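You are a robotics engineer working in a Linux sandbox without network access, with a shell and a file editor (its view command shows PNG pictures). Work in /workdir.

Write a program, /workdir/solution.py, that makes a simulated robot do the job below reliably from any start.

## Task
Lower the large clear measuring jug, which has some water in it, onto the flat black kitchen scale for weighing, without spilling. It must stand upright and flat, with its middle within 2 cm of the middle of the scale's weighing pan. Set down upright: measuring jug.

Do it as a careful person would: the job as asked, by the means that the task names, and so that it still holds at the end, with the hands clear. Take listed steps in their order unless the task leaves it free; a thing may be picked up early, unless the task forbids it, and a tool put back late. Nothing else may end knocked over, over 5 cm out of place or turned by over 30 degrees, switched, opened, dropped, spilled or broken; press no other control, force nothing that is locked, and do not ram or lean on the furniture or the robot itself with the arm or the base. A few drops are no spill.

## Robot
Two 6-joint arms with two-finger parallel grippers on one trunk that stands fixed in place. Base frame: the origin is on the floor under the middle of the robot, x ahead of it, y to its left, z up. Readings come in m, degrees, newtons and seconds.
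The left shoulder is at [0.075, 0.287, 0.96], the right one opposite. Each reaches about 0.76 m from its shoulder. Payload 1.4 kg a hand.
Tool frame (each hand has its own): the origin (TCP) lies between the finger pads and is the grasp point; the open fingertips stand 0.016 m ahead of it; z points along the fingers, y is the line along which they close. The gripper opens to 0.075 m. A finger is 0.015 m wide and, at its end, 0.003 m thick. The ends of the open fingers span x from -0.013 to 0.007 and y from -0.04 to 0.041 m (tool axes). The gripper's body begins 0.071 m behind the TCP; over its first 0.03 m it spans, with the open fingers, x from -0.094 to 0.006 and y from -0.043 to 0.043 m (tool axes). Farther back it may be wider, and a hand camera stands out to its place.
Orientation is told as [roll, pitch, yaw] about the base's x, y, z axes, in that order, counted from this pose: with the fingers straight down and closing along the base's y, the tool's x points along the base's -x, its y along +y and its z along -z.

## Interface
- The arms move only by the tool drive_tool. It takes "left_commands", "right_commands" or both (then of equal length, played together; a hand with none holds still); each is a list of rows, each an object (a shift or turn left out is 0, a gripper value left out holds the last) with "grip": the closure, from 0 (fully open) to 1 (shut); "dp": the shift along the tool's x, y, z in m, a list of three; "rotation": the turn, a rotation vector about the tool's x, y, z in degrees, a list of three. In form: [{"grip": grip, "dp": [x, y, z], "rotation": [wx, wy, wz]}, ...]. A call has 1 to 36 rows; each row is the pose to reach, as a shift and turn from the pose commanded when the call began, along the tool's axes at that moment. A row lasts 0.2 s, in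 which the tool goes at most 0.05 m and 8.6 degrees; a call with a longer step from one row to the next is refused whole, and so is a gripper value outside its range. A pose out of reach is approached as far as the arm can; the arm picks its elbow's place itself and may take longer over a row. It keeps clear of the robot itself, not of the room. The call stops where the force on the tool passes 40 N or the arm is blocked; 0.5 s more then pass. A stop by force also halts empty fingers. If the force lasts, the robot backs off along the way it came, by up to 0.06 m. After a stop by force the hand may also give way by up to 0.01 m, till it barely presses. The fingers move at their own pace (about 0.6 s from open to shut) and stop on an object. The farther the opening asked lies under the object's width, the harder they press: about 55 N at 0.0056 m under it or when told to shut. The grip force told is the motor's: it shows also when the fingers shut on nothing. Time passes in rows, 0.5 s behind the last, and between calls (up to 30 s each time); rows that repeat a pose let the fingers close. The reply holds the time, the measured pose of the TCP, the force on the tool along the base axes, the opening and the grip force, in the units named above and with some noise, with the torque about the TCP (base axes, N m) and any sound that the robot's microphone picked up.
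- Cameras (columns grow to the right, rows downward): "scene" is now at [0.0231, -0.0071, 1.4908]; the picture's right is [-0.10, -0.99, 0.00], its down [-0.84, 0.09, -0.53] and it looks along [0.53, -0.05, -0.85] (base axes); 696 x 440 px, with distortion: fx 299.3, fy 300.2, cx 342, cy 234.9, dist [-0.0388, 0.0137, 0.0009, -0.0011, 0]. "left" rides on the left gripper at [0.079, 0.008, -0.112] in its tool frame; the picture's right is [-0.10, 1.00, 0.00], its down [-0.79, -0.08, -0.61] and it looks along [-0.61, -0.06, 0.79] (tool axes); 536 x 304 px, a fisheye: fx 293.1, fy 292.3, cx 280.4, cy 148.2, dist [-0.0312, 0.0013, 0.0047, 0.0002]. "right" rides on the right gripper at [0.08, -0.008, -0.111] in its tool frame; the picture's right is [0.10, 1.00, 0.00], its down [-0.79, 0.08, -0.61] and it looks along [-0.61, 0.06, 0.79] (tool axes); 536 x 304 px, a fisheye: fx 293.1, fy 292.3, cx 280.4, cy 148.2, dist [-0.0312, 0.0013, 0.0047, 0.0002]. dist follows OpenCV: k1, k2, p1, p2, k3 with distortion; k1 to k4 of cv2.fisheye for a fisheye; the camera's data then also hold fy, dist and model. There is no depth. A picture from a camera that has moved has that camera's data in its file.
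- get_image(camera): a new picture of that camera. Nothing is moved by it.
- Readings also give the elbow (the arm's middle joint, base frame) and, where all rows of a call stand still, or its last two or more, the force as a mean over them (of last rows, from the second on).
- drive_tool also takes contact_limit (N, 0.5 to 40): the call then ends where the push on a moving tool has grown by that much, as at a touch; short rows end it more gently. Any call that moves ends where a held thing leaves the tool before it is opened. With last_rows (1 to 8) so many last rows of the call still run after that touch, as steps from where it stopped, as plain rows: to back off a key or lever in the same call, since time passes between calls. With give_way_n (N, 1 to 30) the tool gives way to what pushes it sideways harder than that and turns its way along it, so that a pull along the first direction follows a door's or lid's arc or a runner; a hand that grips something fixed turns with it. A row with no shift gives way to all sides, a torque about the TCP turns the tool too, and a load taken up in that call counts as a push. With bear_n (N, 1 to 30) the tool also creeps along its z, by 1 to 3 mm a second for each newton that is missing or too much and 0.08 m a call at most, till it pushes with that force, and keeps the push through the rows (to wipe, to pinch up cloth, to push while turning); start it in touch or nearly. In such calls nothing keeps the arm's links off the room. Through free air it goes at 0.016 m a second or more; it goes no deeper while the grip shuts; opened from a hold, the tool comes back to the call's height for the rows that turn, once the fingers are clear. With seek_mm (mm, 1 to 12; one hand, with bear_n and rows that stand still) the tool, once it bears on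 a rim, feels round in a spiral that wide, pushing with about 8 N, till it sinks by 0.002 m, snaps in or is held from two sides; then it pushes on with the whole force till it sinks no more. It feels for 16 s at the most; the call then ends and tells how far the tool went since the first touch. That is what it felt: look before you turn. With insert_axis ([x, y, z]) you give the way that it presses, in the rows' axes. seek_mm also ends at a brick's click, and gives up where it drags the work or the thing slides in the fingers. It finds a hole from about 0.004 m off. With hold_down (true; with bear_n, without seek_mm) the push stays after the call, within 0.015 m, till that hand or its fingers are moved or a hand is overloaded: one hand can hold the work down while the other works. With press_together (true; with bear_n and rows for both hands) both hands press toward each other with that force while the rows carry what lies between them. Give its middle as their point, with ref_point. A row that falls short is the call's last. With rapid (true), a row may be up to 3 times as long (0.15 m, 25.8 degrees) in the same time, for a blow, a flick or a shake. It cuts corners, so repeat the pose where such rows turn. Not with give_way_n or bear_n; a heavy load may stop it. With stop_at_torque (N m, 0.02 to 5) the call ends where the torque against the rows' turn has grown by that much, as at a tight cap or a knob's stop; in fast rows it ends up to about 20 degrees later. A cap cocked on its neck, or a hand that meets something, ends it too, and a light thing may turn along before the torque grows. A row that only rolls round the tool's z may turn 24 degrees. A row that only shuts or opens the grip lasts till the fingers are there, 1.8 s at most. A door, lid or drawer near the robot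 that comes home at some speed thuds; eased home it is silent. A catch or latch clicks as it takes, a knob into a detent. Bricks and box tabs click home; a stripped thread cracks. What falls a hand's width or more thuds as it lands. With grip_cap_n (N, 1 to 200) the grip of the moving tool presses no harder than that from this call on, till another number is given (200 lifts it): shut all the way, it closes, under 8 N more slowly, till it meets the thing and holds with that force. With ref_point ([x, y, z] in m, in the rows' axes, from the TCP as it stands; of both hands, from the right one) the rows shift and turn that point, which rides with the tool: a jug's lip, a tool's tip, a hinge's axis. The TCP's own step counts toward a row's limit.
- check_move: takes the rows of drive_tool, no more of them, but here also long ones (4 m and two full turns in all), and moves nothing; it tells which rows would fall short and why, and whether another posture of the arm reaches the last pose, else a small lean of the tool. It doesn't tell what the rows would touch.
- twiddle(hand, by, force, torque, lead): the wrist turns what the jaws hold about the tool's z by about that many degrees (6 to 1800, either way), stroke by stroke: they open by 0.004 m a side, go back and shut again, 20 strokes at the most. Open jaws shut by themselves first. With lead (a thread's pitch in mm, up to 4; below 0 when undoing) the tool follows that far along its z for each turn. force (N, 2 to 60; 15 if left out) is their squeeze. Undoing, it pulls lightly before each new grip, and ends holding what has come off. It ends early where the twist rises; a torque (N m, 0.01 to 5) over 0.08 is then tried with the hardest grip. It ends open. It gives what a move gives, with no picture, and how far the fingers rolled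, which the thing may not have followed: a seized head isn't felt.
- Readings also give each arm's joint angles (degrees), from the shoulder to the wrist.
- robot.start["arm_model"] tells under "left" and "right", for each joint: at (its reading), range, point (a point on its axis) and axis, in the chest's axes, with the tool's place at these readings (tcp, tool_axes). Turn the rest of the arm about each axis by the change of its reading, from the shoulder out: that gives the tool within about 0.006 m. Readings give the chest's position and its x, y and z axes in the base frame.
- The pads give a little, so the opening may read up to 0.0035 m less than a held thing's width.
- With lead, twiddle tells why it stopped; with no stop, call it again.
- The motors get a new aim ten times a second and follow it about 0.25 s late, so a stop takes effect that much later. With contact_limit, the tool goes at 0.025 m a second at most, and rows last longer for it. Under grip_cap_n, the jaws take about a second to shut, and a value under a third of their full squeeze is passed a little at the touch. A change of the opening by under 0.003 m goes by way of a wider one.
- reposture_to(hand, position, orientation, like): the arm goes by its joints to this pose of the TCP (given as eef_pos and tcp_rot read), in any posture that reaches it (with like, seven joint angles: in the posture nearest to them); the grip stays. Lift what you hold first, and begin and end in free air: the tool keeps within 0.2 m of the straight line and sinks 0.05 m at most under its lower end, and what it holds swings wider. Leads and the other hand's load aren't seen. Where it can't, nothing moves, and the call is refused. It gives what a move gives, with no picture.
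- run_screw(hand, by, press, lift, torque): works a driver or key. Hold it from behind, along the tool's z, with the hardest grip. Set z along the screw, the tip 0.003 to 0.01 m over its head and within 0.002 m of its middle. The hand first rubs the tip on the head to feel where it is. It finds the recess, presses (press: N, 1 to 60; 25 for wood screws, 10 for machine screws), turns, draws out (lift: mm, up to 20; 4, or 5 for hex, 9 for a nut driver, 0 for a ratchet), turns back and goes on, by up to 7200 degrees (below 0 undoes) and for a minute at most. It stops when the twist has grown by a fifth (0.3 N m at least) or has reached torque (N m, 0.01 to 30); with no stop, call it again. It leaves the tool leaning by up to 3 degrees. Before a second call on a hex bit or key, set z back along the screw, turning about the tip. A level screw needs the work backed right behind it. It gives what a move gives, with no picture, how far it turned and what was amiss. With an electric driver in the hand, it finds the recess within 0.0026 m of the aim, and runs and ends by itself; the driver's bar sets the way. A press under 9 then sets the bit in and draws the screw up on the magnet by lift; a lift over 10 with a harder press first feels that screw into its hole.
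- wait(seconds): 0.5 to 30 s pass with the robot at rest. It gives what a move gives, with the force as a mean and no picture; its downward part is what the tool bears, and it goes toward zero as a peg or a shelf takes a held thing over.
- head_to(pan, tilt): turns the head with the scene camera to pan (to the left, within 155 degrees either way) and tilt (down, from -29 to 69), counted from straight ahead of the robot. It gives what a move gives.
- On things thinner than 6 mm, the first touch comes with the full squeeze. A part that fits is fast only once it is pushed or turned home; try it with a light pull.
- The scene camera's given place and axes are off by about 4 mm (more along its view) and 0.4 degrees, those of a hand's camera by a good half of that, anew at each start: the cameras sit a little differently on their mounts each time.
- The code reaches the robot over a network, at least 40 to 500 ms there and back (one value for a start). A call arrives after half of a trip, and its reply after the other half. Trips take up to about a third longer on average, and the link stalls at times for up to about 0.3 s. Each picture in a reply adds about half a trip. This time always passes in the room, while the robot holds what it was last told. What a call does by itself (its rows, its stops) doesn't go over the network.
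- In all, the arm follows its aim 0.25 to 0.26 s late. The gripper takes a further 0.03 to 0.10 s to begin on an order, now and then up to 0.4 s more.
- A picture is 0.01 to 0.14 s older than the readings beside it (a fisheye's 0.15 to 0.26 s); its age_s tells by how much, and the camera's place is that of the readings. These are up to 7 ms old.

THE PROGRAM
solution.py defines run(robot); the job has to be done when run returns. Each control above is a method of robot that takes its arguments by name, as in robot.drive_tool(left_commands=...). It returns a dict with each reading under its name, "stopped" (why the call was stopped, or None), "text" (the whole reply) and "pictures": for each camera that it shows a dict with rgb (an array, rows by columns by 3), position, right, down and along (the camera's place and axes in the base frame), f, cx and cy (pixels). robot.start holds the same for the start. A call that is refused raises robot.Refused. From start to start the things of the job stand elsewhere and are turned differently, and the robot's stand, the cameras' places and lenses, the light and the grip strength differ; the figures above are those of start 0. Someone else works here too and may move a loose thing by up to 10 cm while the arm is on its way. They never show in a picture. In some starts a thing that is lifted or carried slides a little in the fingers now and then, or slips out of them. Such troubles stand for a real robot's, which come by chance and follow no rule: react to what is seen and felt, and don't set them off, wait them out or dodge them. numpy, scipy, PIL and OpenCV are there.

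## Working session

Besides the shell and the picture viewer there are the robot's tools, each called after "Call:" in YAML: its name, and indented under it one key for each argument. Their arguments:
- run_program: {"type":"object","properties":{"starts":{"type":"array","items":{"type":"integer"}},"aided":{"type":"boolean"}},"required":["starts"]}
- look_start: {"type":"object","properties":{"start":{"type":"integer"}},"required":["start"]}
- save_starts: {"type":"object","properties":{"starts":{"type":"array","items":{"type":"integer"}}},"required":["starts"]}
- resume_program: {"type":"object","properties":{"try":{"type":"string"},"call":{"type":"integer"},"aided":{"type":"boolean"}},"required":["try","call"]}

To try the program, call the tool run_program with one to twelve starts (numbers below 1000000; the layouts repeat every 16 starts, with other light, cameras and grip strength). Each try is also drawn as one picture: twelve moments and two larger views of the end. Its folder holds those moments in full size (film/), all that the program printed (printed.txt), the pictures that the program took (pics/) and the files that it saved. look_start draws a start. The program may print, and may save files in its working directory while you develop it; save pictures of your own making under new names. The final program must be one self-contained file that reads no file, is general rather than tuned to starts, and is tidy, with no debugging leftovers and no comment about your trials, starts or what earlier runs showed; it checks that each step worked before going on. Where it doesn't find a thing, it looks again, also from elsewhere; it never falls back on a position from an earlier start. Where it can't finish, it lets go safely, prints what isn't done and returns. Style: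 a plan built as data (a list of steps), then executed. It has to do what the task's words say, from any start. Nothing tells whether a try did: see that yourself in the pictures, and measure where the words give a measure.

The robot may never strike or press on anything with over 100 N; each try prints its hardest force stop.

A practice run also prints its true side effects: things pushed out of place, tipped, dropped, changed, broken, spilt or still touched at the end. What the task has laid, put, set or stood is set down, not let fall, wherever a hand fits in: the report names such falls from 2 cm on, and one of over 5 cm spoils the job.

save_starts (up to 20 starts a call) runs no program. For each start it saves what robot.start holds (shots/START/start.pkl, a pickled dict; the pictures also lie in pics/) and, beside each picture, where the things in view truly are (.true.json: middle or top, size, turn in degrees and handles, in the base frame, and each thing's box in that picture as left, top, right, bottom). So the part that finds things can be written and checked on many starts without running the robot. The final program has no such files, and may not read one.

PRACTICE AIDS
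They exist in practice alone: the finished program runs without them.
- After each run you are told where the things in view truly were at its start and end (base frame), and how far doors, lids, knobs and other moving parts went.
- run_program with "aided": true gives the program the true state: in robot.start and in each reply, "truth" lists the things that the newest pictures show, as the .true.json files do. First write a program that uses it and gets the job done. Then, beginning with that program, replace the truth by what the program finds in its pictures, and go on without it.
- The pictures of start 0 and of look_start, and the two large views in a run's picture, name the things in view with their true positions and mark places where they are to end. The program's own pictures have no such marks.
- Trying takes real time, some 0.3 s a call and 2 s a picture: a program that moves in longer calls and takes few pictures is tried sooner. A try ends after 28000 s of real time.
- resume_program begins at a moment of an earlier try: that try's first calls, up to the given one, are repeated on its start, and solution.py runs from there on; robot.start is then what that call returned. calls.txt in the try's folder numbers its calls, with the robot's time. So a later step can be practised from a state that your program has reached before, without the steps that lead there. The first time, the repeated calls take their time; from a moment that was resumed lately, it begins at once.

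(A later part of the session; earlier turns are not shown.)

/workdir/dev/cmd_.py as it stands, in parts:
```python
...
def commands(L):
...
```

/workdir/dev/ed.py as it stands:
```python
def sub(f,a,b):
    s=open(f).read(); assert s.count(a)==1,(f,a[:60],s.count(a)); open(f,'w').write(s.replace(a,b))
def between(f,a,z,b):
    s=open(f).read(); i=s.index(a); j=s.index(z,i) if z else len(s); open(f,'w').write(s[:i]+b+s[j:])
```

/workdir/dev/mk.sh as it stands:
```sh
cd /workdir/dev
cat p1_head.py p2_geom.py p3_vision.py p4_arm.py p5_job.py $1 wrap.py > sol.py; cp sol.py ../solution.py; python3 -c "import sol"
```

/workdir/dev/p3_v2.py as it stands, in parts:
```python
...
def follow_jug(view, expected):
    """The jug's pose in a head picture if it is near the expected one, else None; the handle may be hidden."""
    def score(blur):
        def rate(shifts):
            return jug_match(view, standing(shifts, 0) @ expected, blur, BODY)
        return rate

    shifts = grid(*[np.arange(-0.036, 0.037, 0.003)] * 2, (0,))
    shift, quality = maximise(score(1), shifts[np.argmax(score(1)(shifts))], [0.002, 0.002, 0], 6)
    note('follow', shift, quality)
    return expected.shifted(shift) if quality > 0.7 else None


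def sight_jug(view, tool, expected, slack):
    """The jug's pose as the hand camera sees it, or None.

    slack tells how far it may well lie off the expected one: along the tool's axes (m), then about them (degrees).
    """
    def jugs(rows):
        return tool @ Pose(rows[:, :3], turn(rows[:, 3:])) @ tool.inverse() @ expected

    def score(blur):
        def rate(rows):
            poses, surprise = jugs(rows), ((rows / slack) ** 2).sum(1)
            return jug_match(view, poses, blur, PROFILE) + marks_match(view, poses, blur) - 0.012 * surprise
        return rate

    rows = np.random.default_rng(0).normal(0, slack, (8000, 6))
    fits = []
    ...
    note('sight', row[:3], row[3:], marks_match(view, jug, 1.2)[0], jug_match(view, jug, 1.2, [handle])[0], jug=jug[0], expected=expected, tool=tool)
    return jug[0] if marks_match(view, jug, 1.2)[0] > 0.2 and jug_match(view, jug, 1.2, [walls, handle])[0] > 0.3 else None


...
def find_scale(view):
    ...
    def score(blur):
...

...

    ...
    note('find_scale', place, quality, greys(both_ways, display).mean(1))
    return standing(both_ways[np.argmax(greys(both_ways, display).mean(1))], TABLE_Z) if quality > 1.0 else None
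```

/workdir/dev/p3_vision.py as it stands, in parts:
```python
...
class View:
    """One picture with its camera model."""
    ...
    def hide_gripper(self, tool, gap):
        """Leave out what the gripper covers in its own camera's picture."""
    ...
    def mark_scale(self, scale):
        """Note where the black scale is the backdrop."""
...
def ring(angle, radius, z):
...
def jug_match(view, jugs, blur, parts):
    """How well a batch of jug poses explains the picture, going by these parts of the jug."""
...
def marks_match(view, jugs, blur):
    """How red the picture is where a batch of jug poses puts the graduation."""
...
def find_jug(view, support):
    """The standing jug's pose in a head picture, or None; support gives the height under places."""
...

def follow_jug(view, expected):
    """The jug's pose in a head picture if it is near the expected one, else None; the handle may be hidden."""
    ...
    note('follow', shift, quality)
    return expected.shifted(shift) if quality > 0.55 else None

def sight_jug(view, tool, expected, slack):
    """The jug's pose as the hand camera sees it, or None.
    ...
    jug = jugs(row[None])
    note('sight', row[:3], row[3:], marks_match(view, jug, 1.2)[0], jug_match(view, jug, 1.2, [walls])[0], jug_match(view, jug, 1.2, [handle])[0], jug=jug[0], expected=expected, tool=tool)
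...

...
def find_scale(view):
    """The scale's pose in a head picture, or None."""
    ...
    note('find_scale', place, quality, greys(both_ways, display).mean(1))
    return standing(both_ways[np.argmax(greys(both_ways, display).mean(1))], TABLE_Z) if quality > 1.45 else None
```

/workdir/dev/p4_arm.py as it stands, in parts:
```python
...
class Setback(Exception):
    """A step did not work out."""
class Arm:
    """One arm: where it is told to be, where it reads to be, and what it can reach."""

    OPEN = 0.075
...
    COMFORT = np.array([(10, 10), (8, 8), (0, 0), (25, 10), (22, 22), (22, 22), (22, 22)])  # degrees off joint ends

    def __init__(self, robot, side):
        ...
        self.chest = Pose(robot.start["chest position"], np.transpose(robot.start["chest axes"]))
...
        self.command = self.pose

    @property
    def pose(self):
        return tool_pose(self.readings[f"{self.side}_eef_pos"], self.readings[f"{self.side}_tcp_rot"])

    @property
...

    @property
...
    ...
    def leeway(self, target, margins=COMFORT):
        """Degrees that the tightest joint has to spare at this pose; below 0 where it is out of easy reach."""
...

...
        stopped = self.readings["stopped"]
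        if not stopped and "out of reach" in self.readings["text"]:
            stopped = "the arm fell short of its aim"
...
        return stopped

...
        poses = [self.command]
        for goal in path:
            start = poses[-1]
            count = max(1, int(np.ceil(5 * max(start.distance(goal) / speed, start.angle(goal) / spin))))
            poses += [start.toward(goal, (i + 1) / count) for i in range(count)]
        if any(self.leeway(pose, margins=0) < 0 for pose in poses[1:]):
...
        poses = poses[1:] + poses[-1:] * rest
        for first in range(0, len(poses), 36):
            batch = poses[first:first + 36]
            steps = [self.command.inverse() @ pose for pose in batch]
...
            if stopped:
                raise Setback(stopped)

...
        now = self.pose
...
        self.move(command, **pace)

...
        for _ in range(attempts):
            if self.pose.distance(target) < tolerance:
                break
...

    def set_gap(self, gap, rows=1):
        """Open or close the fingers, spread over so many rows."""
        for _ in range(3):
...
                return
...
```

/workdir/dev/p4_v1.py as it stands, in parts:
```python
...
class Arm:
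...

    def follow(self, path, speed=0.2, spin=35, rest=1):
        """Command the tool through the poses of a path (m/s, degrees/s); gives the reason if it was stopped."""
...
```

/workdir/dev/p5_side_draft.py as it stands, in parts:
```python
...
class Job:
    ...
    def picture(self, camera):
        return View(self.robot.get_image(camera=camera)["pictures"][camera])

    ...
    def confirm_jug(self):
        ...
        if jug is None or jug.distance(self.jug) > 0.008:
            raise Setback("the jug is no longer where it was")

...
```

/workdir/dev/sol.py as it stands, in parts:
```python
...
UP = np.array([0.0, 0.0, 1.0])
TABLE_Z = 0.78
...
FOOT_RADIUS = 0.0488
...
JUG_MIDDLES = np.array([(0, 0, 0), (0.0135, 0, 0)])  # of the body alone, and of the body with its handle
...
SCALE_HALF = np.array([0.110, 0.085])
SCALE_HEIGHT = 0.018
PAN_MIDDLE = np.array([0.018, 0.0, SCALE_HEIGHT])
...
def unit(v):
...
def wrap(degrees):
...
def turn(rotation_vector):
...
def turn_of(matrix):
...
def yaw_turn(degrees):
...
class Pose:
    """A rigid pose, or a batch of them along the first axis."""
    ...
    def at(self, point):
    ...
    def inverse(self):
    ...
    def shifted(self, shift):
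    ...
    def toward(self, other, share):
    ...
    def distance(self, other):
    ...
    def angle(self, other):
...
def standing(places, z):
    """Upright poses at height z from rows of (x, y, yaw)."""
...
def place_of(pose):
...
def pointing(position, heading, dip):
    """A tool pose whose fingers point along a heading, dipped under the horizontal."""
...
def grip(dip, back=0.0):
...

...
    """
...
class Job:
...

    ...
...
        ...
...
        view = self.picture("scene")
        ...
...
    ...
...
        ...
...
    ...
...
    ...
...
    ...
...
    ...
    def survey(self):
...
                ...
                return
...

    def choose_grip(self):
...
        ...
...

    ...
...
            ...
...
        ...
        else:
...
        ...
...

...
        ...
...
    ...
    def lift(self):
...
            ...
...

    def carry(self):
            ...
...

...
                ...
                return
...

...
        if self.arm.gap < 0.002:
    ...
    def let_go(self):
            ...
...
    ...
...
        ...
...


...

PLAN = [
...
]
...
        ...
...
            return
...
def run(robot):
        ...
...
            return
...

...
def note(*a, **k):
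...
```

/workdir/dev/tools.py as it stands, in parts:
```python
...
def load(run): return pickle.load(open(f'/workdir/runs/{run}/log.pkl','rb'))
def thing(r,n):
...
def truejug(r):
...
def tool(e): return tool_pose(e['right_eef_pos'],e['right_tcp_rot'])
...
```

```bash
cd /workdir/dev; cp p5_job.py p5_side_draft.py; cp p4_arm.py p4_v1.py; python3 - <<'E'
from ed import *
f='p4_arm.py'
sub(f,'''    OPEN = 0.075
''','''    OPEN = 0.075
    MAX_LEAD = 0.073  # with its command much farther ahead than this, the arm counts as blocked
''')
sub(f,'''    @property
    def gap(self):''','''    @property
    def lead(self):
        """How far the command lies beyond the tool; the soft joints make that a measure of the load."""
        return self.command.position - self.pose.position

    @property
    def headroom(self):
        """How much farther the command may rise ahead of the tool."""
        return np.sqrt(max(self.MAX_LEAD ** 2 - self.lead[:2] @ self.lead[:2], 0)) - self.lead[2]

    @property
    def gap(self):''')
between(f,'    def _drive(','    def follow','''    def _drive(self, rows, aim):
        self.readings = self.robot.drive_tool(**{f"{self.side}_commands": rows})
        stopped = self.readings["stopped"]
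        if not stopped and "out of reach" in self.readings["text"]:
            stopped = "the arm fell short of its aim"
        self.command = self.pose if stopped else aim
        return stopped

''')
between(f,'    def follow(',None,'''    def move(self, *path, speed=0.2, spin=35, rest=1):
        """Command the tool through the poses of a path (m/s, degrees/s), then hold still for some rows."""
        poses = [self.command]
        for goal in path:
            start = poses[-1]
            count = max(1, int(np.ceil(5 * max(start.distance(goal) / speed, start.angle(goal) / spin))))
            poses += [start.toward(goal, (i + 1) / count) for i in range(count)]
        if any(self.leeway(pose, margins=0) < 0 for pose in poses[1:]):
            raise Setback("the way leads out of the arm's reach")
        poses = poses[1:] + poses[-1:] * rest
        for first in range(0, len(poses), 36):
            batch = poses[first:first + 36]
            steps = [self.command.inverse() @ pose for pose in batch]
            rows = [{"dp": step.position.tolist(), "rotation": turn_of(step.axes).tolist()} for step in steps]
            stopped = self._drive(rows, batch[-1])
            if stopped:
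                raise Setback(stopped)

    def steer(self, target, rise=0.02, **pace):
        """Shift the command by what the reading lacks to the target, which makes up for the sag of the joints."""
        now = self.pose
        shift = target.position - now.position
        shift[2] = min(shift[2], rise, self.headroom)
        command = Pose(self.command.position + shift, target.axes @ now.axes.T @ self.command.axes)
        if np.hypot(*self.lead[:2]) > 0.05 or command.angle(target) > 20:
            raise Setback("the arm does not follow its command")
        self.move(command, **pace)

    def settle(self, target, tolerance=0.002, attempts=3, **pace):
        for _ in range(attempts):
            if self.pose.distance(target) < tolerance:
                break
            self.steer(target, **pace)

    def set_gap(self, gap, rows=1):
        """Open or close the fingers, spread over so many rows."""
        for _ in range(3):
            closures = np.clip(1 - np.linspace(self.gap, gap, rows + 1)[1:] / self.OPEN, 0, 1)
            stopped = self._drive([{"grip": closure} for closure in closures.tolist()], self.command)
            if not stopped:
                return
        raise Setback(stopped)

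''')
f='p3_vision.py'
sub(f,'if quality > 0.7 else None','if quality > 0.55 else None')
sub(f,'if quality > 1.0 else None','if quality > 1.45 else None')
sub(f,"return jug[0] if marks_match(view, jug, 1.2)[0] > 0.2 and jug_match(view, jug, 1.2, [walls, handle])[0] > 0.3 else None","return jug[0] if marks_match(view, jug, 1.2)[0] > 0.13 and jug_match(view, jug, 1.2, [walls])[0] > 0.15 else None")
sub(f,"jug_match(view, jug, 1.2, [handle])[0], jug=","jug_match(view, jug, 1.2, [walls])[0], jug_match(view, jug, 1.2, [handle])[0], jug=")
E
cat > p5_job.py <<'E'

# ---------------------------------------------------------------- the job

PARKED = {"left": pointing([0.22, 0.45, 1.03], 0, 90), "right": pointing([0.34, -0.45, 1.03], 10, 55)}
HEAD_ANGLES = ((-3, 51), (-18, 56), (12, 48), (-3, 40), (-3, 64))
ATTEMPTS = 7

LIFT_HEIGHT = 0.030  # of the jug's foot over the table
CARRY_HEIGHT = 0.038
HOVER_HEIGHT = SCALE_HEIGHT + 0.011
CENTRED = 0.017
ENTRY_GAP = 0.031
HANDLE_GAPS = (0.006, 0.014)

# Hand poses in the jug's frame: high enough to pass over it, and where the hand camera sees all of it.
ABOVE = pointing([0.11, -0.075, 0.20], 90, 48)
LOOK = pointing([0.09, -0.075, 0.095], 90, 34)

# Slack for sight_jug: at first sight, from nearby, and between the pads, which let the jug slide in their plane only.
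FIRST_SLACK = np.array([0.010, 0.010, 0.010, 3.5, 3.5, 3.5])
NEAR_SLACK = np.array([0.005, 0.005, 0.005, 2.0, 2.0, 2.0])
GRIP_SLACK = np.array([0.002, 0.003, 0.002, 1.5, 1.0, 1.5])
HELD_SLACK = np.array([0.012, 0.0003, 0.004, 0.5, 4.0, 0.5])


def grip(dip, back=0.0):
    """In the jug's frame: one finger through the handle and the other outside it, or that far back from there.

    The fingers widen upward, so the more they dip, the lower they must pass under the handle's top.
    """
    return pointing([0.096, -0.003 - back, 0.107 - 0.0017 * dip], 90, dip)


class Job:
    """The steps of the job, and what the robot knows between them."""

    def __init__(self, robot):
        self.robot = robot
        self.arm, self.idle_arm = Arm(robot, "right"), Arm(robot, "left")
        self.scale = self.jug = None  # as the head camera sees them
        self.sighted = None  # the jug as the hand camera sees it, in terms of the arm's readings
        self.dip = self.final_yaw = None
        self.gripped = self.sighted_in_hand = self.slide = self.in_hand = None
        self.in_handle = self.holding = self.done = False

    # ---- looking

    def picture(self, camera):
        return View(self.robot.get_image(camera=camera)["pictures"][camera])

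    def sight(self, expected, slack):
        view = self.picture(self.arm.side)
        view.hide_gripper(self.arm.pose, self.arm.gap)
        return sight_jug(view, self.arm.pose, expected, slack)

    def sight_standing(self, slack):
        seen = self.sight(self.sighted, slack) or self.sight(self.sighted, 1.5 * slack)
        if seen is None:
            raise Setback("the hand camera does not see the jug where it should be")
        self.sighted = seen

    def glance(self, expected):
        """Keep up with the scale, and give the jug's pose if the head camera sees it near the expected one."""
        view = self.picture("scene")
        scale = find_scale(view)
        if scale is not None and (scale.distance(self.scale) > 0.005 or scale.angle(self.scale) > 3):
            note('scale moved', scale.position - self.scale.position)
            self.scale = scale
            self.final_yaw = self.best_yaw(self.dip)[0]
        view.mark_scale(self.scale)
        return follow_jug(view, expected)

    def confirm_jug(self):
        seen = self.glance(self.jug)
        if seen is None or seen.distance(self.jug) > 0.008:
            raise Setback("the jug is no longer where it was")

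    def check_hold(self):
        """Feel that the jug is still held, and see how it has slid and where it is."""
        if self.arm.gap < HANDLE_GAPS[0]:
            raise Setback("the jug is slipping out of the fingers")
        unslid = self.arm.pose @ self.sighted_in_hand
        seen = self.sight(unslid, HELD_SLACK)
        if seen is not None:
            slide = unslid.inverse() @ seen
            if abs(slide.position[2] - self.slide.position[2]) > 0.003 or slide.angle(self.slide) > 2.5:
                self.slide = slide
                note('slide', slide.position, turn_of(slide.axes))
        self.jug = self.arm.pose @ self.gripped @ self.slide
        seen = self.glance(self.jug)
        if seen is None or seen.distance(self.jug) > 0.025 or self.slide.position[2] < -0.02 or self.slide.tilt > 12:
            raise Setback("the jug has slid too far in the fingers")
        self.jug = seen
        self.in_hand = self.arm.pose.inverse() @ seen
        note('held', jug=seen)

    # ---- reckoning

    def over_scale(self, points):
        """How far points lie within the scale's outline; below 0 outside it."""
        beyond = np.abs(self.scale.inverse().at(points)[..., :2]) - SCALE_HALF
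        return -np.linalg.norm(np.maximum(beyond, 0), axis=-1) - np.minimum(beyond.max(-1), 0)

    def support(self, places):
        return TABLE_Z + SCALE_HEIGHT * (self.over_scale(places * [1, 1, 0]) > 0)

    def on_pan(self, yaw):
        return Pose(self.scale.at(PAN_MIDDLE), yaw_turn(yaw)) @ Pose(-JUG_MIDDLES.mean(0))

    def hand_for(self, jug, height):
        """The hand's pose that holds the jug upright at this place, its foot that high over the table."""
        return standing(place_of(jug), TABLE_Z + height) @ self.in_hand.inverse()

    def best_yaw(self, dip):
        """The jug's turn on the pan that suits the arm best, with the leeway that it leaves."""
        yaws = self.jug.yaw + np.arange(-20, 41, 10)
        leeways = np.array([self.arm.leeway(self.on_pan(yaw).shifted(0.07 * UP) @ grip(dip - 4, -0.015))
                            for yaw in yaws])
        best = np.argmax(np.minimum(leeways, 10) - 0.05 * np.abs(wrap(yaws + 80)))
        return yaws[best], leeways[best]

    # ---- steps

    def stand_back(self):
        """From whatever state: stand the jug down, leave its handle and take both hands out of the way."""
        if self.holding:
            self.put_aside()
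        if self.in_handle:
            self.let_go()
        climb = TABLE_Z + ABOVE.position[2] - self.arm.pose.position[2]
        if climb > 0.02:
            beside = standing(place_of(self.arm.command @ LOOK.inverse()), TABLE_Z)
            self.arm.move(Pose(self.arm.command.position + climb * UP, (beside @ ABOVE).axes), rest=0)
        for arm in (self.arm, self.idle_arm):
            if arm.command.distance(PARKED[arm.side]) > 0.01:
                arm.move(PARKED[arm.side])

    def survey(self):
        """Find scale and jug in one picture, so that the camera's own error cancels between them."""
        for pan, tilt in HEAD_ANGLES:
            self.robot.head_to(pan=pan, tilt=tilt)
            view = self.picture("scene")
            self.scale = find_scale(view)
            if self.scale is None:
                continue
            view.mark_scale(self.scale)
            self.jug = find_jug(view, self.support)
            if self.jug is not None:
                misses = np.linalg.norm(self.jug.at(JUG_MIDDLES) - self.scale.at(PAN_MIDDLE), axis=1)
                note('misses', misses)
                self.done = misses.max() < CENTRED
                return
        raise Setback("the jug and the scale are not both in sight")

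    def choose_grip(self):
        """Dip the fingers so that the arm reaches jug and pan; failing that, the jug goes there in stages."""
        def merit(dip):
            pick, place = self.arm.leeway(self.jug @ grip(dip, 0.035)), self.best_yaw(dip)[1]
            return min(10, pick, max(place, 0)) + 0.2 * np.clip(place, -15, 0) - 0.2 * abs(dip - 16)

        self.dip = max(range(10, 32, 3), key=merit)
        self.final_yaw = self.best_yaw(self.dip)[0]
        note('dip', self.dip, 'yaw', self.final_yaw, merit(self.dip))
        if self.arm.leeway(self.jug @ grip(self.dip), margins=0) < 0:
            raise Setback("the jug's handle is out of reach")

    def approach(self):
        self.arm.set_gap(Arm.OPEN)
        for station in (ABOVE, ABOVE.toward(LOOK, 0.5), LOOK):
            self.arm.move(self.jug @ station, speed=0.15)
            self.confirm_jug()
        self.sighted = self.jug
        self.sight_standing(FIRST_SLACK)
        self.arm.set_gap(ENTRY_GAP)
        self.arm.move(self.sighted @ grip(self.dip, 0.035).shifted(0.004 * UP), speed=0.06, rest=2)

    def enter_handle(self):
        for _ in range(4):
            self.sight_standing(NEAR_SLACK)
            entry = self.sighted @ grip(self.dip, 0.031)
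            miss = (self.arm.pose.position - entry.position) @ self.sighted.axes
            note('entry miss', miss)
            if np.all(np.abs(miss) < (0.004, 0.01, 0.005)):
                break
            self.arm.settle(entry, speed=0.03)
        else:
            raise Setback("the fingers do not line up with the handle")
        self.in_handle = True
        self.arm.steer(self.sighted @ grip(self.dip, 0.012), speed=0.03)
        self.arm.settle(self.sighted @ grip(self.dip), speed=0.02)
        self.sight_standing(GRIP_SLACK)
        miss = (self.sighted.inverse() @ self.arm.pose).position - grip(self.dip).position
        note('grip miss', miss)
        if np.any(np.abs(miss) > (0.009, 0.006, 0.012)):
            raise Setback("the handle is not between the pads")

    def pinch_handle(self):
        self.arm.set_gap(0.008, rows=5)
        self.arm.set_gap(0)
        if not HANDLE_GAPS[0] < self.arm.gap < HANDLE_GAPS[1]:
            raise Setback("the fingers did not shut on the handle")
        self.sight_standing(GRIP_SLACK)
        self.jug = self.glance(self.jug) or self.jug
        self.sighted_in_hand = self.arm.pose.inverse() @ self.sighted
        self.gripped = self.in_hand = self.arm.pose.inverse() @ self.jug
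        self.slide = Pose(np.zeros(3))
        self.holding = True

    def lift(self):
        """Take the weight bit by bit, keeping the jug level; where the arm is too stretched, draw it nearer."""
        target = self.hand_for(self.jug, CARRY_HEIGHT)
        inward = unit((self.arm.shoulder - target.position) * [1, 1, 0])
        for _ in range(30):
            if target.position[2] - self.arm.pose.position[2] < CARRY_HEIGHT - LIFT_HEIGHT:
                return self.check_hold()
            if self.arm.gap < HANDLE_GAPS[0]:
                break
            if self.arm.headroom < 0.012:
                target = target.shifted(0.008 * inward)
            self.arm.steer(target, rise=0.008, speed=0.02, spin=8, rest=0)
        raise Setback("the jug does not come up")

    def carry(self):
        for _ in range(24):
            here = standing(place_of(self.jug), TABLE_Z + SCALE_HEIGHT)
            goal = self.on_pan(self.final_yaw)
            if here.distance(goal) < 0.004:
                return
            ahead = here.toward(goal, min(1, 0.05 / here.distance(goal)))
            past_edge = self.over_scale(here.position) > FOOT_RADIUS / 2
            at_edge = not past_edge and self.over_scale(ahead.position) > -FOOT_RADIUS - 0.015
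            foot_z = self.jug.position[2] - FOOT_RADIUS * np.sin(np.radians(self.jug.tilt))
            if at_edge and foot_z < TABLE_Z + SCALE_HEIGHT + 0.008:
                self.arm.steer(self.hand_for(here, CARRY_HEIGHT), rise=0.008, speed=0.02, spin=8)
                self.lift()
                continue
            self.arm.steer(self.hand_for(ahead, HOVER_HEIGHT if past_edge else CARRY_HEIGHT),
                           rise=0.006, speed=0.05, spin=12)
            self.check_hold()
        raise Setback("the jug does not get over the pan")

    def lower(self):
        """Sink to what is under the jug, then ease the arm until it bears none of the weight."""
        height = self.support(self.jug.position) - TABLE_Z
        target = self.hand_for(self.jug, height)
        loaded = self.arm.lead[2]
        for _ in range(12):
            drop = self.arm.pose.position[2] - target.position[2]
            if drop < 0.003 or self.arm.lead[2] < max(loaded - 0.025, 0.005):
                break
            self.arm.steer(target.shifted((drop - 0.008) * UP), speed=0.02, spin=8, rest=0)
        for _ in range(14):
            share = min(1, 0.015 / max(self.arm.lead[2], 1e-3))
            self.arm.move(self.arm.command.toward(self.arm.pose.shifted(-0.003 * UP), share), speed=0.025, rest=0)
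            if share == 1 and self.arm.lead[2] < 0.003:
                self.holding = False
                return
        raise Setback("the jug does not come to rest")

    def put_aside(self):
        """Stand the held jug down where it is, but not across the scale's edge."""
        if self.arm.gap < 0.002:
            self.holding = False
            return
        self.in_hand = self.gripped @ self.slide
        for _ in range(8):
            self.jug = self.arm.pose @ self.in_hand
            depth = self.over_scale(self.jug.position)
            if not -FOOT_RADIUS - 0.015 < depth < FOOT_RADIUS - 0.01:
                break
            ways = ring(np.arange(16) * np.pi / 8, 0.025, 0)
            way = ways[np.argmax(np.sign(depth) * self.over_scale(self.jug.position + ways))]
            self.arm.steer(self.hand_for(self.jug.shifted(way), CARRY_HEIGHT), rise=0.006, speed=0.04, spin=12)
        self.lower()

    def let_go(self):
        if self.arm.gap < 0.002:
            self.arm.set_gap(0.004)
        elif self.arm.gap < 0.02:
            self.arm.set_gap(0.016, rows=4)
            self.arm.set_gap(ENTRY_GAP)
            if self.arm.gap < 0.02:
                raise Setback("the fingers do not open")
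        backward = -unit(self.arm.pose.axes[:, 2] * [1, 1, 0])
        self.arm.move(self.arm.pose.shifted(0.035 * backward), speed=0.04, rest=0)
        self.in_handle = False
        self.arm.move(self.arm.command.shifted(0.03 * backward + 0.02 * UP) @ Pose(np.zeros(3), turn([0, 8, 0])),
                      speed=0.08, rest=0)

    def verify(self):
        self.survey()
        if not self.done:
            raise Setback("the jug is not on the middle of the pan")


Step = namedtuple("Step", "purpose action")

PLAN = [
    Step("clear the head camera's view", Job.stand_back),
    Step("find the scale and the jug", Job.survey),
    Step("choose the grip", Job.choose_grip),
    Step("bring the hand up to the handle", Job.approach),
    Step("put a finger through the handle", Job.enter_handle),
    Step("pinch the handle", Job.pinch_handle),
    Step("lift the jug", Job.lift),
    Step("carry the jug over the pan", Job.carry),
    Step("lower the jug onto the pan", Job.lower),
    Step("let go of the handle", Job.let_go),
    Step("take the hands clear", Job.stand_back),
    Step("check that the jug stands on the middle of the pan", Job.verify),
]


def execute(job, plan):
    """Take the steps in their order until the job is done or one of them fails."""
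    for step in plan:
        note('==', step.purpose)
        try:
            step.action(job)
        except (Setback, job.robot.Refused) as trouble:
            print(f"Could not {step.purpose}: {trouble}")
            return
        if job.done:
            return


def run(robot):
    job = Job(robot)
    for _ in range(ATTEMPTS):
        execute(job, PLAN)
        if job.done:
            print("Done: the jug stands on the middle of the scale's pan.")
            return
    execute(job, [Step("let go and stand back", Job.stand_back)])
    print("Not done: the jug is not seen standing on the middle of the scale's pan.")
E
python3 - <<'E'
from ed import *
sub('p4_arm.py','''        self.command = self.pose

    @property
    def pose''','''        self.shoulder = self.chest.at(self.model["point"][0])
        self.command = self.pose

    @property
    def pose''')
E
sh mk.sh; cat > t18.py <<'E'
from tools import *
import time
sol.note=lambda *a,**k:None
st=pickle.load(open('/workdir/shots/0/start.pkl','rb'))
class R: start=st
job=Job(R); A=job.arm; print(A.shoulder)
print((pointing([0,0,0],0,20)@Pose(np.zeros(3),turn([0,8,0]))).axes[:,2], np.sin(np.radians(28)))
LAY={0:(.472,-.143,.598,.13),3:(.439,-.133,.598,.13),5:(.548,-.246,.598,.13),10:(.431,-.264,.598,.13),2:(.573,-.074,.648,.13),4:(.653,-.098,.698,.13),6:(.584,-.03,.648,.18),9:(.623,-.13,.648,.18),15:(.479,-.156,.648,.18),13:(.586,-.301,.598,.08),
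'a':(.38,-.264,.598,.13),'b':(.34,-.264,.598,.13),'c':(.37,-.10,.598,.13),'d':(.72,-.1,.75,.13),'e':(.58,-.40,.65,.27),'f':(.47,-.0,.52,.2),'g':(.43,-.36,.7,.22)}
for k,(x,y,px,py) in LAY.items():
    job.jug=standing([x,y+.0135,-90],TABLE_Z); job.scale=Pose([px-.018,py,TABLE_Z]); t=time.process_time()
    try: job.choose_grip()
    except Setback as e: print(e)
    d=job.dip
    print(k,d,round(job.final_yaw),'lee',[round(A.leeway(job.jug@p)) for p in (ABOVE,LOOK,grip(d,.035),grip(d))],round(job.best_yaw(d)[1]),'%.1fs'%(time.process_time()-t))
E
python3 t18.py
```

```text
[ 0.0599 -0.3     0.919 ]
[ 0.8829  0.     -0.4695] 0.4694715627858908
0 28 -80 lee [38, 12, 11, 19] 37 0.2s
3 31 -80 lee [35, 7, 7, 15] 33 0.2s
5 22 -80 lee [40, 25, 13, 17] 40 0.2s
10 31 -80 lee [35, 2, 3, 10] 33 0.2s
2 16 -80 lee [36, 40, 11, 15] 31 0.3s
4 10 -90 lee [31, 52, 9, 14] 7 0.8s
6 13 -80 lee [33, 42, 10, 14] 13 0.7s
9 13 -80 lee [35, 47, 8, 13] 13 0.7s
15 19 -80 lee [38, 12, 1, 5] -2 0.8s
13 19 -80 lee [37, 37, 14, 18] 44 0.1s
a 31 -80 lee [28, -6, -8, -1] 33 0.2s
the jug's handle is out of reach
b 16 -80 lee [21, -9, -90, -90] 39 0.3s
c 31 -80 lee [26, 2, -2, 4] 33 0.2s
d 16 -80 lee [13, 54, 29, 36] -90 0.9s
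e 16 -80 lee [31, 43, 15, 19] -90 0.9s
f 16 -80 lee [32, 30, 11, 12] 28 0.2s
g 19 -80 lee [32, 11, 5, 7] -90 0.9s
```

```bash
cd /workdir/dev; python3 - <<'E'
from ed import *
sub('p5_job.py','return min(10, pick, max(place, 0))','return min(10, pick + 5, max(place, 0))')
E
sh mk.sh; python3 t18.py | head -12
```

```text
[ 0.0599 -0.3     0.919 ]
[ 0.8829  0.     -0.4695] 0.4694715627858908
0 22 -80 lee [38, 12, 7, 10] 40 0.2s
3 28 -80 lee [35, 7, 5, 12] 37 0.2s
5 19 -80 lee [40, 25, 7, 12] 40 0.1s
10 31 -80 lee [35, 2, 3, 10] 33 0.2s
2 16 -80 lee [36, 40, 11, 15] 31 0.3s
4 10 -90 lee [31, 52, 9, 14] 7 0.9s
6 13 -80 lee [33, 42, 10, 14] 13 0.7s
9 13 -80 lee [35, 47, 8, 13] 13 0.7s
15 16 -80 lee [38, 12, -5, -1] 8 0.7s
13 16 -80 lee [37, 37, 9, 13] 39 0.1s
```

Call:
run_program:
  starts: [4,10,1]
  aided: true

```text
start 4: the program ran to its end; ended at 174 s after 106 calls; force stops 0; side effects: none; picture: runs/016_start4/film.png
truly, at the start (base frame, m): measuring jug middle [0.653, -0.098, 0.852], turned -90.0 degrees; kitchen scale pan top [0.698, 0.13, 0.798], turned -90.0 degrees; kitchen scale tare button middle [0.594, 0.075, 0.799], slid to -0.0 (shut 0.0, open 0.002); kitchen scale middle [0.68, 0.13, 0.789], turned -90.0 degrees
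truly, at the end (base frame, m): measuring jug middle [0.722, 0.125, 0.87], turned -79.0 degrees; kitchen scale pan top [0.698, 0.13, 0.798], turned -90.0 degrees; kitchen scale tare button middle [0.594, 0.075, 0.799], slid to -0.0 (shut 0.0, open 0.002); kitchen scale middle [0.68, 0.13, 0.789], turned -90.0 degrees; wax pick middle [0.837, -0.187, 0.79], turned 99.0 degrees; ribbon bow middle [0.934, -0.203, 0.789], turned to -4.5 degrees (shut -9.0, open 60.0); card offcut middle [0.775, 0.394, 0.784], turned -95.0 degrees; card strip middle [1.015, 0.16, 0.78], turned -84.0 degrees; card strip middle [1.015, 0.205, 0.78], turned -89.0 degrees; ribbon bow middle [0.938, -0.233, 0.792], turned to 0.0 degrees (shut -4.0, open 60.0); card offcut middle [0.775, 0.418, 0.784], turned -91.0 degrees; scrap tray middle [0.775, 0.43, 0.792], turned -90.0 degrees; christmas card middle [0.928, -0.262, 0.786], turned -103.0 degrees; card front middle [0.929, -0.263, 0.788], turned to -0.0 degrees (shut 0.0, open 172.0); card strip middle [1.015, 0.25, 0.78], turned -94.0 degrees; card offcut middle [0.775, 0.442, 0.784], turned -87.0 degrees
truly, parts that move: kitchen scale tare button slides from 0 (shut) to 2 (open) mm: -0 at the start, -0 to -0 on the way, -0 at the end; ribbon bow turns from -9 (shut) to 60 (open) degrees: -4.5 at the start, -4.5 to -4.5 on the way, -4.5 at the end; card front turns from 0 (shut) to 172 (open) degrees: -0 at the start, -0 to -0 on the way, -0 at the end; ribbon bow turns from -4 (shut) to 60 (open) degrees: 0 at the start, 0 to 0 on the way, 0 at the end; tweezer grip turns from 0 (shut) to 4 (open) degrees: -0 at the start, -0 to -0 on the way, -0 at the end; ribbon bow turns from -9 (shut) to 60 (open) degrees: -4.5 at the start, -4.5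 to -4.5 on the way, -4.5 at the end; punch lever turns from 0 (shut) to 16 (open) degrees: -0 at the start, -0 to -0 on the way, -0 at the end
Could not lift the jug: stopped in row 3 (right hand): the arm was blocked; the commanded pose is now the measured one
Could not take the hands clear: the way leads out of the arm's reach
Could not clear the head camera's view: the way leads out of the arm's reach
Could not clear the head camera's view: the way leads out of the arm's reach
Could not clear the head camera's view: the way leads out of the arm's reach
Could not clear the head camera's view: the way leads out of the arm's reach
Could not clear the head camera's view: the way leads out of the arm's reach
Could not let go and stand back: the way leads out of the arm's reach
Not done: the jug is not seen standing on the middle of the scale's pan.

start 10: the program ran to its end; ended at 100 s after 75 calls; force stops 0; side effects: none; picture: runs/016_start10/film.png
truly, at the start (base frame, m): measuring jug middle [0.431, -0.264, 0.852], turned -90.0 degrees; kitchen scale pan top [0.598, 0.13, 0.798], turned -90.0 degrees; kitchen scale tare button middle [0.494, 0.075, 0.799], slid to -0.0 (shut 0.0, open 0.002); kitchen scale middle [0.58, 0.13, 0.789], turned -90.0 degrees
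truly, at the end (base frame, m): measuring jug middle [0.612, 0.126, 0.87], turned -77.0 degrees; kitchen scale pan top [0.598, 0.13, 0.798], turned -90.0 degrees; kitchen scale tare button middle [0.494, 0.075, 0.799], slid to -0.0 (shut 0.0, open 0.002); kitchen scale middle [0.58, 0.13, 0.789], turned -90.0 degrees; wax pick middle [0.737, -0.187, 0.79], turned 99.0 degrees; ribbon bow middle [0.834, -0.202, 0.789], turned to -4.5 degrees (shut -9.0, open 60.0); ribbon bow middle [0.838, -0.233, 0.792], turned to 0.0 degrees (shut -4.0, open 60.0); card strip middle [0.915, 0.16, 0.78], turned -84.0 degrees; card offcut middle [0.675, 0.394, 0.784], turned -95.0 degrees; christmas card middle [0.828, -0.262, 0.786], turned -103.0 degrees; card front middle [0.829, -0.263, 0.788], turned to -0.0 degrees (shut 0.0, open 172.0); card strip middle [0.915, 0.205, 0.78], turned -89.0 degrees; card offcut middle [0.675, 0.418, 0.784], turned -91.0 degrees; scrap tray middle [0.675, 0.43, 0.792], turned -90.0 degrees; card strip middle [0.915, 0.25, 0.78], turned -94.0 degrees; card offcut middle [0.675, 0.442, 0.784], turned -87.0 degrees
truly, parts that move: kitchen scale tare button slides from 0 (shut) to 2 (open) mm: -0 at the start, -0 to -0 on the way, -0 at the end; card front turns from 0 (shut) to 172 (open) degrees: -0 at the start, -0 to -0 on the way, -0 at the end; tweezer grip turns from 0 (shut) to 4 (open) degrees: -0 at the start, -0 to -0 on the way, -0 at the end; ribbon bow turns from -4 (shut) to 60 (open) degrees: 0 at the start, 0 to 0 on the way, 0 at the end; ribbon bow turns from -9 (shut) to 60 (open) degrees: -4.5 at the start, -4.5 to -4.5 on the way, -4.5 at the end; punch lever turns from 0 (shut) to 16 (open) degrees: -0 at the start, -0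 to -0 on the way, -0 at the end
Could not take the hands clear: the way leads out of the arm's reach
Could not clear the head camera's view: the way leads out of the arm's reach
Could not clear the head camera's view: the way leads out of the arm's reach
Could not clear the head camera's view: the way leads out of the arm's reach
Could not clear the head camera's view: the way leads out of the arm's reach
Could not clear the head camera's view: the way leads out of the arm's reach
Could not clear the head camera's view: the way leads out of the arm's reach
Could not let go and stand back: the way leads out of the arm's reach
Not done: the jug is not seen standing on the middle of the scale's pan.

start 1: the program ran to its end; ended at 87 s after 65 calls; force stops 0; side effects: none; picture: runs/016_start1/film.png
truly, at the start (base frame, m): measuring jug middle [0.474, -0.085, 0.852], turned -90.0 degrees; kitchen scale pan top [0.598, 0.13, 0.798], turned -90.0 degrees; kitchen scale tare button middle [0.494, 0.075, 0.799], slid to -0.0 (shut 0.0, open 0.002); kitchen scale middle [0.58, 0.13, 0.789], turned -90.0 degrees; filming light switch middle [0.6, 0.331, 1.257], slid to -0.0 (shut 0.0, open 0.01)
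truly, at the end (base frame, m): measuring jug middle [0.613, 0.127, 0.87], turned -76.0 degrees; kitchen scale pan top [0.598, 0.13, 0.798], turned -90.0 degrees; kitchen scale tare button middle [0.494, 0.075, 0.799], slid to -0.0 (shut 0.0, open 0.002); kitchen scale middle [0.58, 0.13, 0.789], turned -90.0 degrees; wax pick middle [0.737, -0.187, 0.79], turned 99.0 degrees; ribbon bow middle [0.834, -0.202, 0.789], turned to -4.5 degrees (shut -9.0, open 60.0); card strip middle [0.915, 0.16, 0.78], turned -84.0 degrees; ribbon bow middle [0.838, -0.233, 0.792], turned to 0.0 degrees (shut -4.0, open 60.0); card offcut middle [0.675, 0.394, 0.784], turned -95.0 degrees; christmas card middle [0.828, -0.262, 0.786], turned -103.0 degrees; card front middle [0.829, -0.263, 0.788], turned to -0.0 degrees (shut 0.0, open 172.0); card strip middle [0.915, 0.205, 0.78], turned -89.0 degrees; paper star middle [0.758, -0.328, 0.786], turned -75.0 degrees; card offcut middle [0.675, 0.418, 0.784], turned -91.0 degrees; card strip middle [0.915, 0.25, 0.78], turned -94.0 degrees; scrap tray middle [0.675, 0.43, 0.792], turned -90.0 degrees
truly, parts that move: kitchen scale tare button slides from 0 (shut) to 2 (open) mm: -0 at the start, -0 to -0 on the way, -0 at the end; filming light switch slides from 0 (shut) to 10 (open) mm: -0 at the start, -0 to -0 on the way, -0 at the end; ribbon bow turns from -9 (shut) to 60 (open) degrees: -4.5 at the start, -4.5 to -4.5 on the way, -4.5 at the end; card front turns from 0 (shut) to 172 (open) degrees: -0 at the start, -0 to -0 on the way, -0 at the end; ribbon bow turns from -4 (shut) to 60 (open) degrees: 0 at the start, 0 to 0 on the way, 0 at the end; ribbon bow turns from -9 (shut) to 60 (open) degrees: -4.5 at the start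, -4.5 to -4.5 on the way, -4.5 at the end; tweezer grip turns from 0 (shut) to 4 (open) degrees: -0 at the start, -0 to -0 on the way, -0 at the end; punch lever turns from 0 (shut) to 16 (open) degrees: -0 at the start, -0 to -0 on the way, -0 at the end
Could not take the hands clear: the way leads out of the arm's reach
Could not clear the head camera's view: the way leads out of the arm's reach
Could not clear the head camera's view: the way leads out of the arm's reach
Could not clear the head camera's view: the way leads out of the arm's reach
Could not clear the head camera's view: the way leads out of the arm's reach
Could not clear the head camera's view: the way leads out of the arm's reach
Could not clear the head camera's view: the way leads out of the arm's reach
Could not let go and stand back: the way leads out of the arm's reach
Not done: the jug is not seen standing on the middle of the scale's pan.
```

```bash
cd /workdir/dev; cat > tr.py <<'E'
from cmd_ import *
import sys
L=load(sys.argv[1]); a=int(sys.argv[2]); b=int(sys.argv[3]) if len(sys.argv)>3 else 999
C=commands(L); n=0; tj=None
I=lambda v,k=1:' '.join(str(int(round(x*k))) for x in v)
for e in L:
    n=e.get('n',n); tj=truejug(e) or tj
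    if not a<=n<=b: continue
    if e['call']=='note':
        if e['args'][0]=='find_scale': continue
        if e['args'][0]=='held':
            J=Pose(*e['jug']); m=np.array([0.0135,0,0.0722])
            print('  # held',I(J.position,1000),'tilt %.1f'%J.tilt,*(('err',I(J.at(m)-tj.at(m),1000)) if tj else ())); continue
        print('  #',*[I(x,1000) if isinstance(x,np.ndarray) and abs(x).max()<0.2 else I(x) if isinstance(x,np.ndarray) and e['args'][0] in('sight','slide') else np.round(x,3 if isinstance(x,np.ndarray) else 2) if isinstance(x,(np.ndarray,float)) else x for x in e['args']],sep=' ')
    elif n in C and e['call']=='drive_tool':
        c=C[n][0]; t=tool(e); j=thing(e,'measuring jug')
        print(n,I(t.position,1000),'d%.0f'%np.degrees(np.arcsin(-t.axes[2,2])),'|off',I(c.position-t.position,1000),',',I(turn_of(c.axes@t.axes.T)),'|g',round(e['right_finger_gap']*1000,1),'|jug',*((I(j['centre'],1000),int(j['yaw']),j['tilt']) if j else ()),(e['stopped'] or '')[:60],*[x for x in e['text'].split('\n') if 'sound' in x or 'heard' in x])
E
python3 tr.py 016_start1 4 70
```

```text
  # find_jug [  0.472  -0.071 -90.195] 1.63 1.67
  # misses [0.238 0.249]
  # == choose the grip
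  # dip 19 yaw -80.19 9.4
  # == bring the hand up to the handle
5 339 -449 1030 d56 |off 40 7 67 , 4 -35 10 |g 74.9 |jug 474 -85 852 -90 0 
6 394 -182 977 d49 |off 12 18 113 , 4 -35 9 |g 74.9 |jug 474 -85 852 -90 0 
  # follow 0 1 0 1.46
8 398 -171 931 d41 |off 34 23 116 , 3 -34 9 |g 74.9 |jug 474 -85 852 -90 0 
  # follow 0 2 0 1.27
10 398 -160 879 d34 |off 61 28 125 , 3 -34 9 |g 74.9 |jug 474 -85 852 -90 0 
  # follow 0 1 0 1.11
  # sight -5 4 -6 -3 0 -1 0.2760925 1.15 1.41
13 397 -161 875 d34 |off 63 29 129 , 3 -34 10 |g 31.3 |jug 474 -85 852 -90 0 
14 433 -159 869 d19 |off 60 33 147 , 3 -34 10 |g 31.3 |jug 474 -85 852 -90 0 
  # == put a finger through the handle
  # sight -1 -6 -1 0 -2 -1 0.35209832 0.74 1.0
  # entry miss -7 -1 6
16 435 -166 864 d17 |off 65 34 149 , 3 -34 10 |g 31.3 |jug 474 -85 852 -90 0 
  # sight 0 -1 0 0 0 0 0.3537942 0.62 1.0
  # entry miss -1 -1 1
18 453 -166 863 d17 |off 62 38 161 , 3 -34 10 |g 31.3 |jug 474 -85 852 -90 0 
19 467 -164 864 d17 |off 58 40 168 , 3 -34 10 |g 31.3 |jug 474 -85 852 -90 0 
  # sight -1 -2 0 0 0 -1 0.24918517 0.43 0.78
  # grip miss -3 0 -1
  # == pinch the handle
21 468 -164 864 d18 |off 57 40 169 , 3 -34 9 |g 10.1 |jug 474 -84 853 -90 0 
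22 468 -163 864 d18 |off 57 38 168 , 3 -34 9 |g 9.7 |jug 474 -84 853 -90 0 
  # sight 0 2 0 0 0 0 0.24044986 0.47 0.31
  # follow 0 2 0 1.38
  # == lift the jug
25 467 -164 866 d18 |off 54 39 172 , 3 -34 10 |g 9.7 |jug 473 -85 853 -90 1 
26 465 -164 869 d19 |off 51 39 177 , 4 -35 10 |g 9.7 |jug 471 -86 855 -90 2 
27 465 -166 870 d19 |off 49 41 184 , 5 -37 10 |g 9.7 |jug 470 -86 855 -90 3 
28 464 -164 871 d19 |off 48 43 191 , 7 -38 10 |g 9.7 |jug 470 -86 855 -90 3 
29 464 -165 872 d19 |off 46 45 199 , 8 -39 10 |g 9.7 |jug 469 -87 856 -90 3 
30 464 -166 872 d19 |off 44 47 208 , 10 -41 11 |g 9.7 |jug 469 -87 856 -90 3 
31 464 -164 873 d19 |off 42 48 216 , 11 -42 11 |g 9.7 |jug 469 -86 856 -90 3 
32 467 -162 877 d18 |off 37 47 220 , 11 -42 11 |g 9.7 |jug 473 -85 861 -90 2 
33 474 -161 895 d16 |off 27 45 209 , 10 -41 11 |g 9.7 |jug 472 -82 875 -85 1 
  # sight 12 0 -5 0 3 0 0.1525288 0.36 0.3
  # slide 0 -14 -10 -3 0 1
  # follow -3 0 0 1.24
  # held 465 -65 804 tilt 2.0 err -5 2 2
  # == carry the jug over the pan
36 501 -118 899 d15 |off 11 49 227 , 10 -41 11 |g 9.7 |jug 498 -40 871 -83 2 
  # sight 13 0 -1 0 2 0 0.1607354 0.49 0.24
  # follow -4 -1 0 1.19
  # held 489 -26 804 tilt 0.4 err -8 1 6
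39 501 -118 897 d16 |off 7 48 235 , 11 -42 11 |g 9.7 |jug 497 -41 868 -83 2 
40 501 -118 903 d15 |off 3 46 236 , 12 -42 11 |g 9.7 |jug 496 -39 875 -82 2 
41 502 -118 910 d15 |off -3 45 236 , 12 -42 11 |g 9.7 |jug 497 -39 881 -82 2 
  # sight 8 0 -1 0 -2 0 0.18346983 0.48 0.3
  # slide 1 -2 -8 2 0 0
  # follow -13 1 0 1.04
  # held 493 -25 819 tilt 4.9 err -10 1 9
44 539 -78 918 d18 |off -15 53 248 , 11 -40 11 |g 9.7 |jug 532 -1 892 -81 2 
  # sight 8 0 -1 0 -3 0 0.19863956 0.46 0.21
  # follow -13 0 0 1.1
  # held 523 16 829 tilt 1.9 err -10 1 8
47 571 -34 907 d20 |off -23 58 270 , 11 -40 11 |g 9.7 |jug 560 43 880 -79 5 
  # sight 14 0 -2 0 3 0 0.1926916 0.55 0.1
  # slide -1 -10 -13 -3 0 0
  # follow -6 0 0 1.27
  # held 546 58 811 tilt 5.0 err -6 2 3
50 594 9 907 d16 |off -40 59 288 , 11 -41 11 |g 9.7 |jug 580 87 877 -76 2 
  # sight 14 0 -1 0 3 0 0.19042501 0.31 0.12
  # follow -9 -2 0 1.25
  # held 569 100 810 tilt 1.0 err -8 -1 4
53 624 46 906 d14 |off -54 63 305 , 11 -40 11 |g 9.7 |jug 609 124 876 -75 2 
  # sight 15 0 -1 0 3 0 0.18439946 0.22 0.38
  # follow -9 -1 0 0.95
  # held 599 137 809 tilt 0.4 err -8 -1 6
  # == lower the jug onto the pan
56 626 48 902 d14 |off -50 63 302 , 11 -40 11 |g 9.7 |jug 610 126 873 -75 2 
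57 626 48 902 d14 |off -47 62 296 , 11 -39 11 |g 9.7 |jug 611 126 872 -75 2 
58 627 48 901 d14 |off -43 60 289 , 10 -38 11 |g 9.7 |jug 611 127 872 -75 2 
59 627 48 900 d13 |off -40 59 282 , 9 -37 11 |g 9.7 |jug 612 127 872 -75 2 
60 627 47 899 d13 |off -33 57 267 , 6 -36 10 |g 9.7 |jug 612 127 872 -75 2 
61 627 47 898 d14 |off -27 55 256 , 4 -34 10 |g 9.7 |jug 612 127 872 -75 2 
  # == let go of the handle
62 627 47 898 d14 |off -27 55 256 , 4 -34 10 |g 16.6 |jug 613 127 870 -76 0 
63 627 47 898 d14 |off -27 55 256 , 4 -34 10 |g 31.3 |jug 613 127 870 -76 0 
64 593 38 889 d15 |off -22 51 247 , 5 -35 10 |g 31.3 |jug 613 127 870 -76 0 
65 566 30 912 d22 |off -28 46 225 , 4 -34 10 |g 31.3 |jug 613 127 870 -76 0 
  # == take the hands clear
  # == clear the head camera's view
  # == clear the head camera's view
  # == clear the head camera's view
  # == clear the head camera's view
  # == clear the head camera's view
  # == clear the head camera's view
  # == let go and stand back
```

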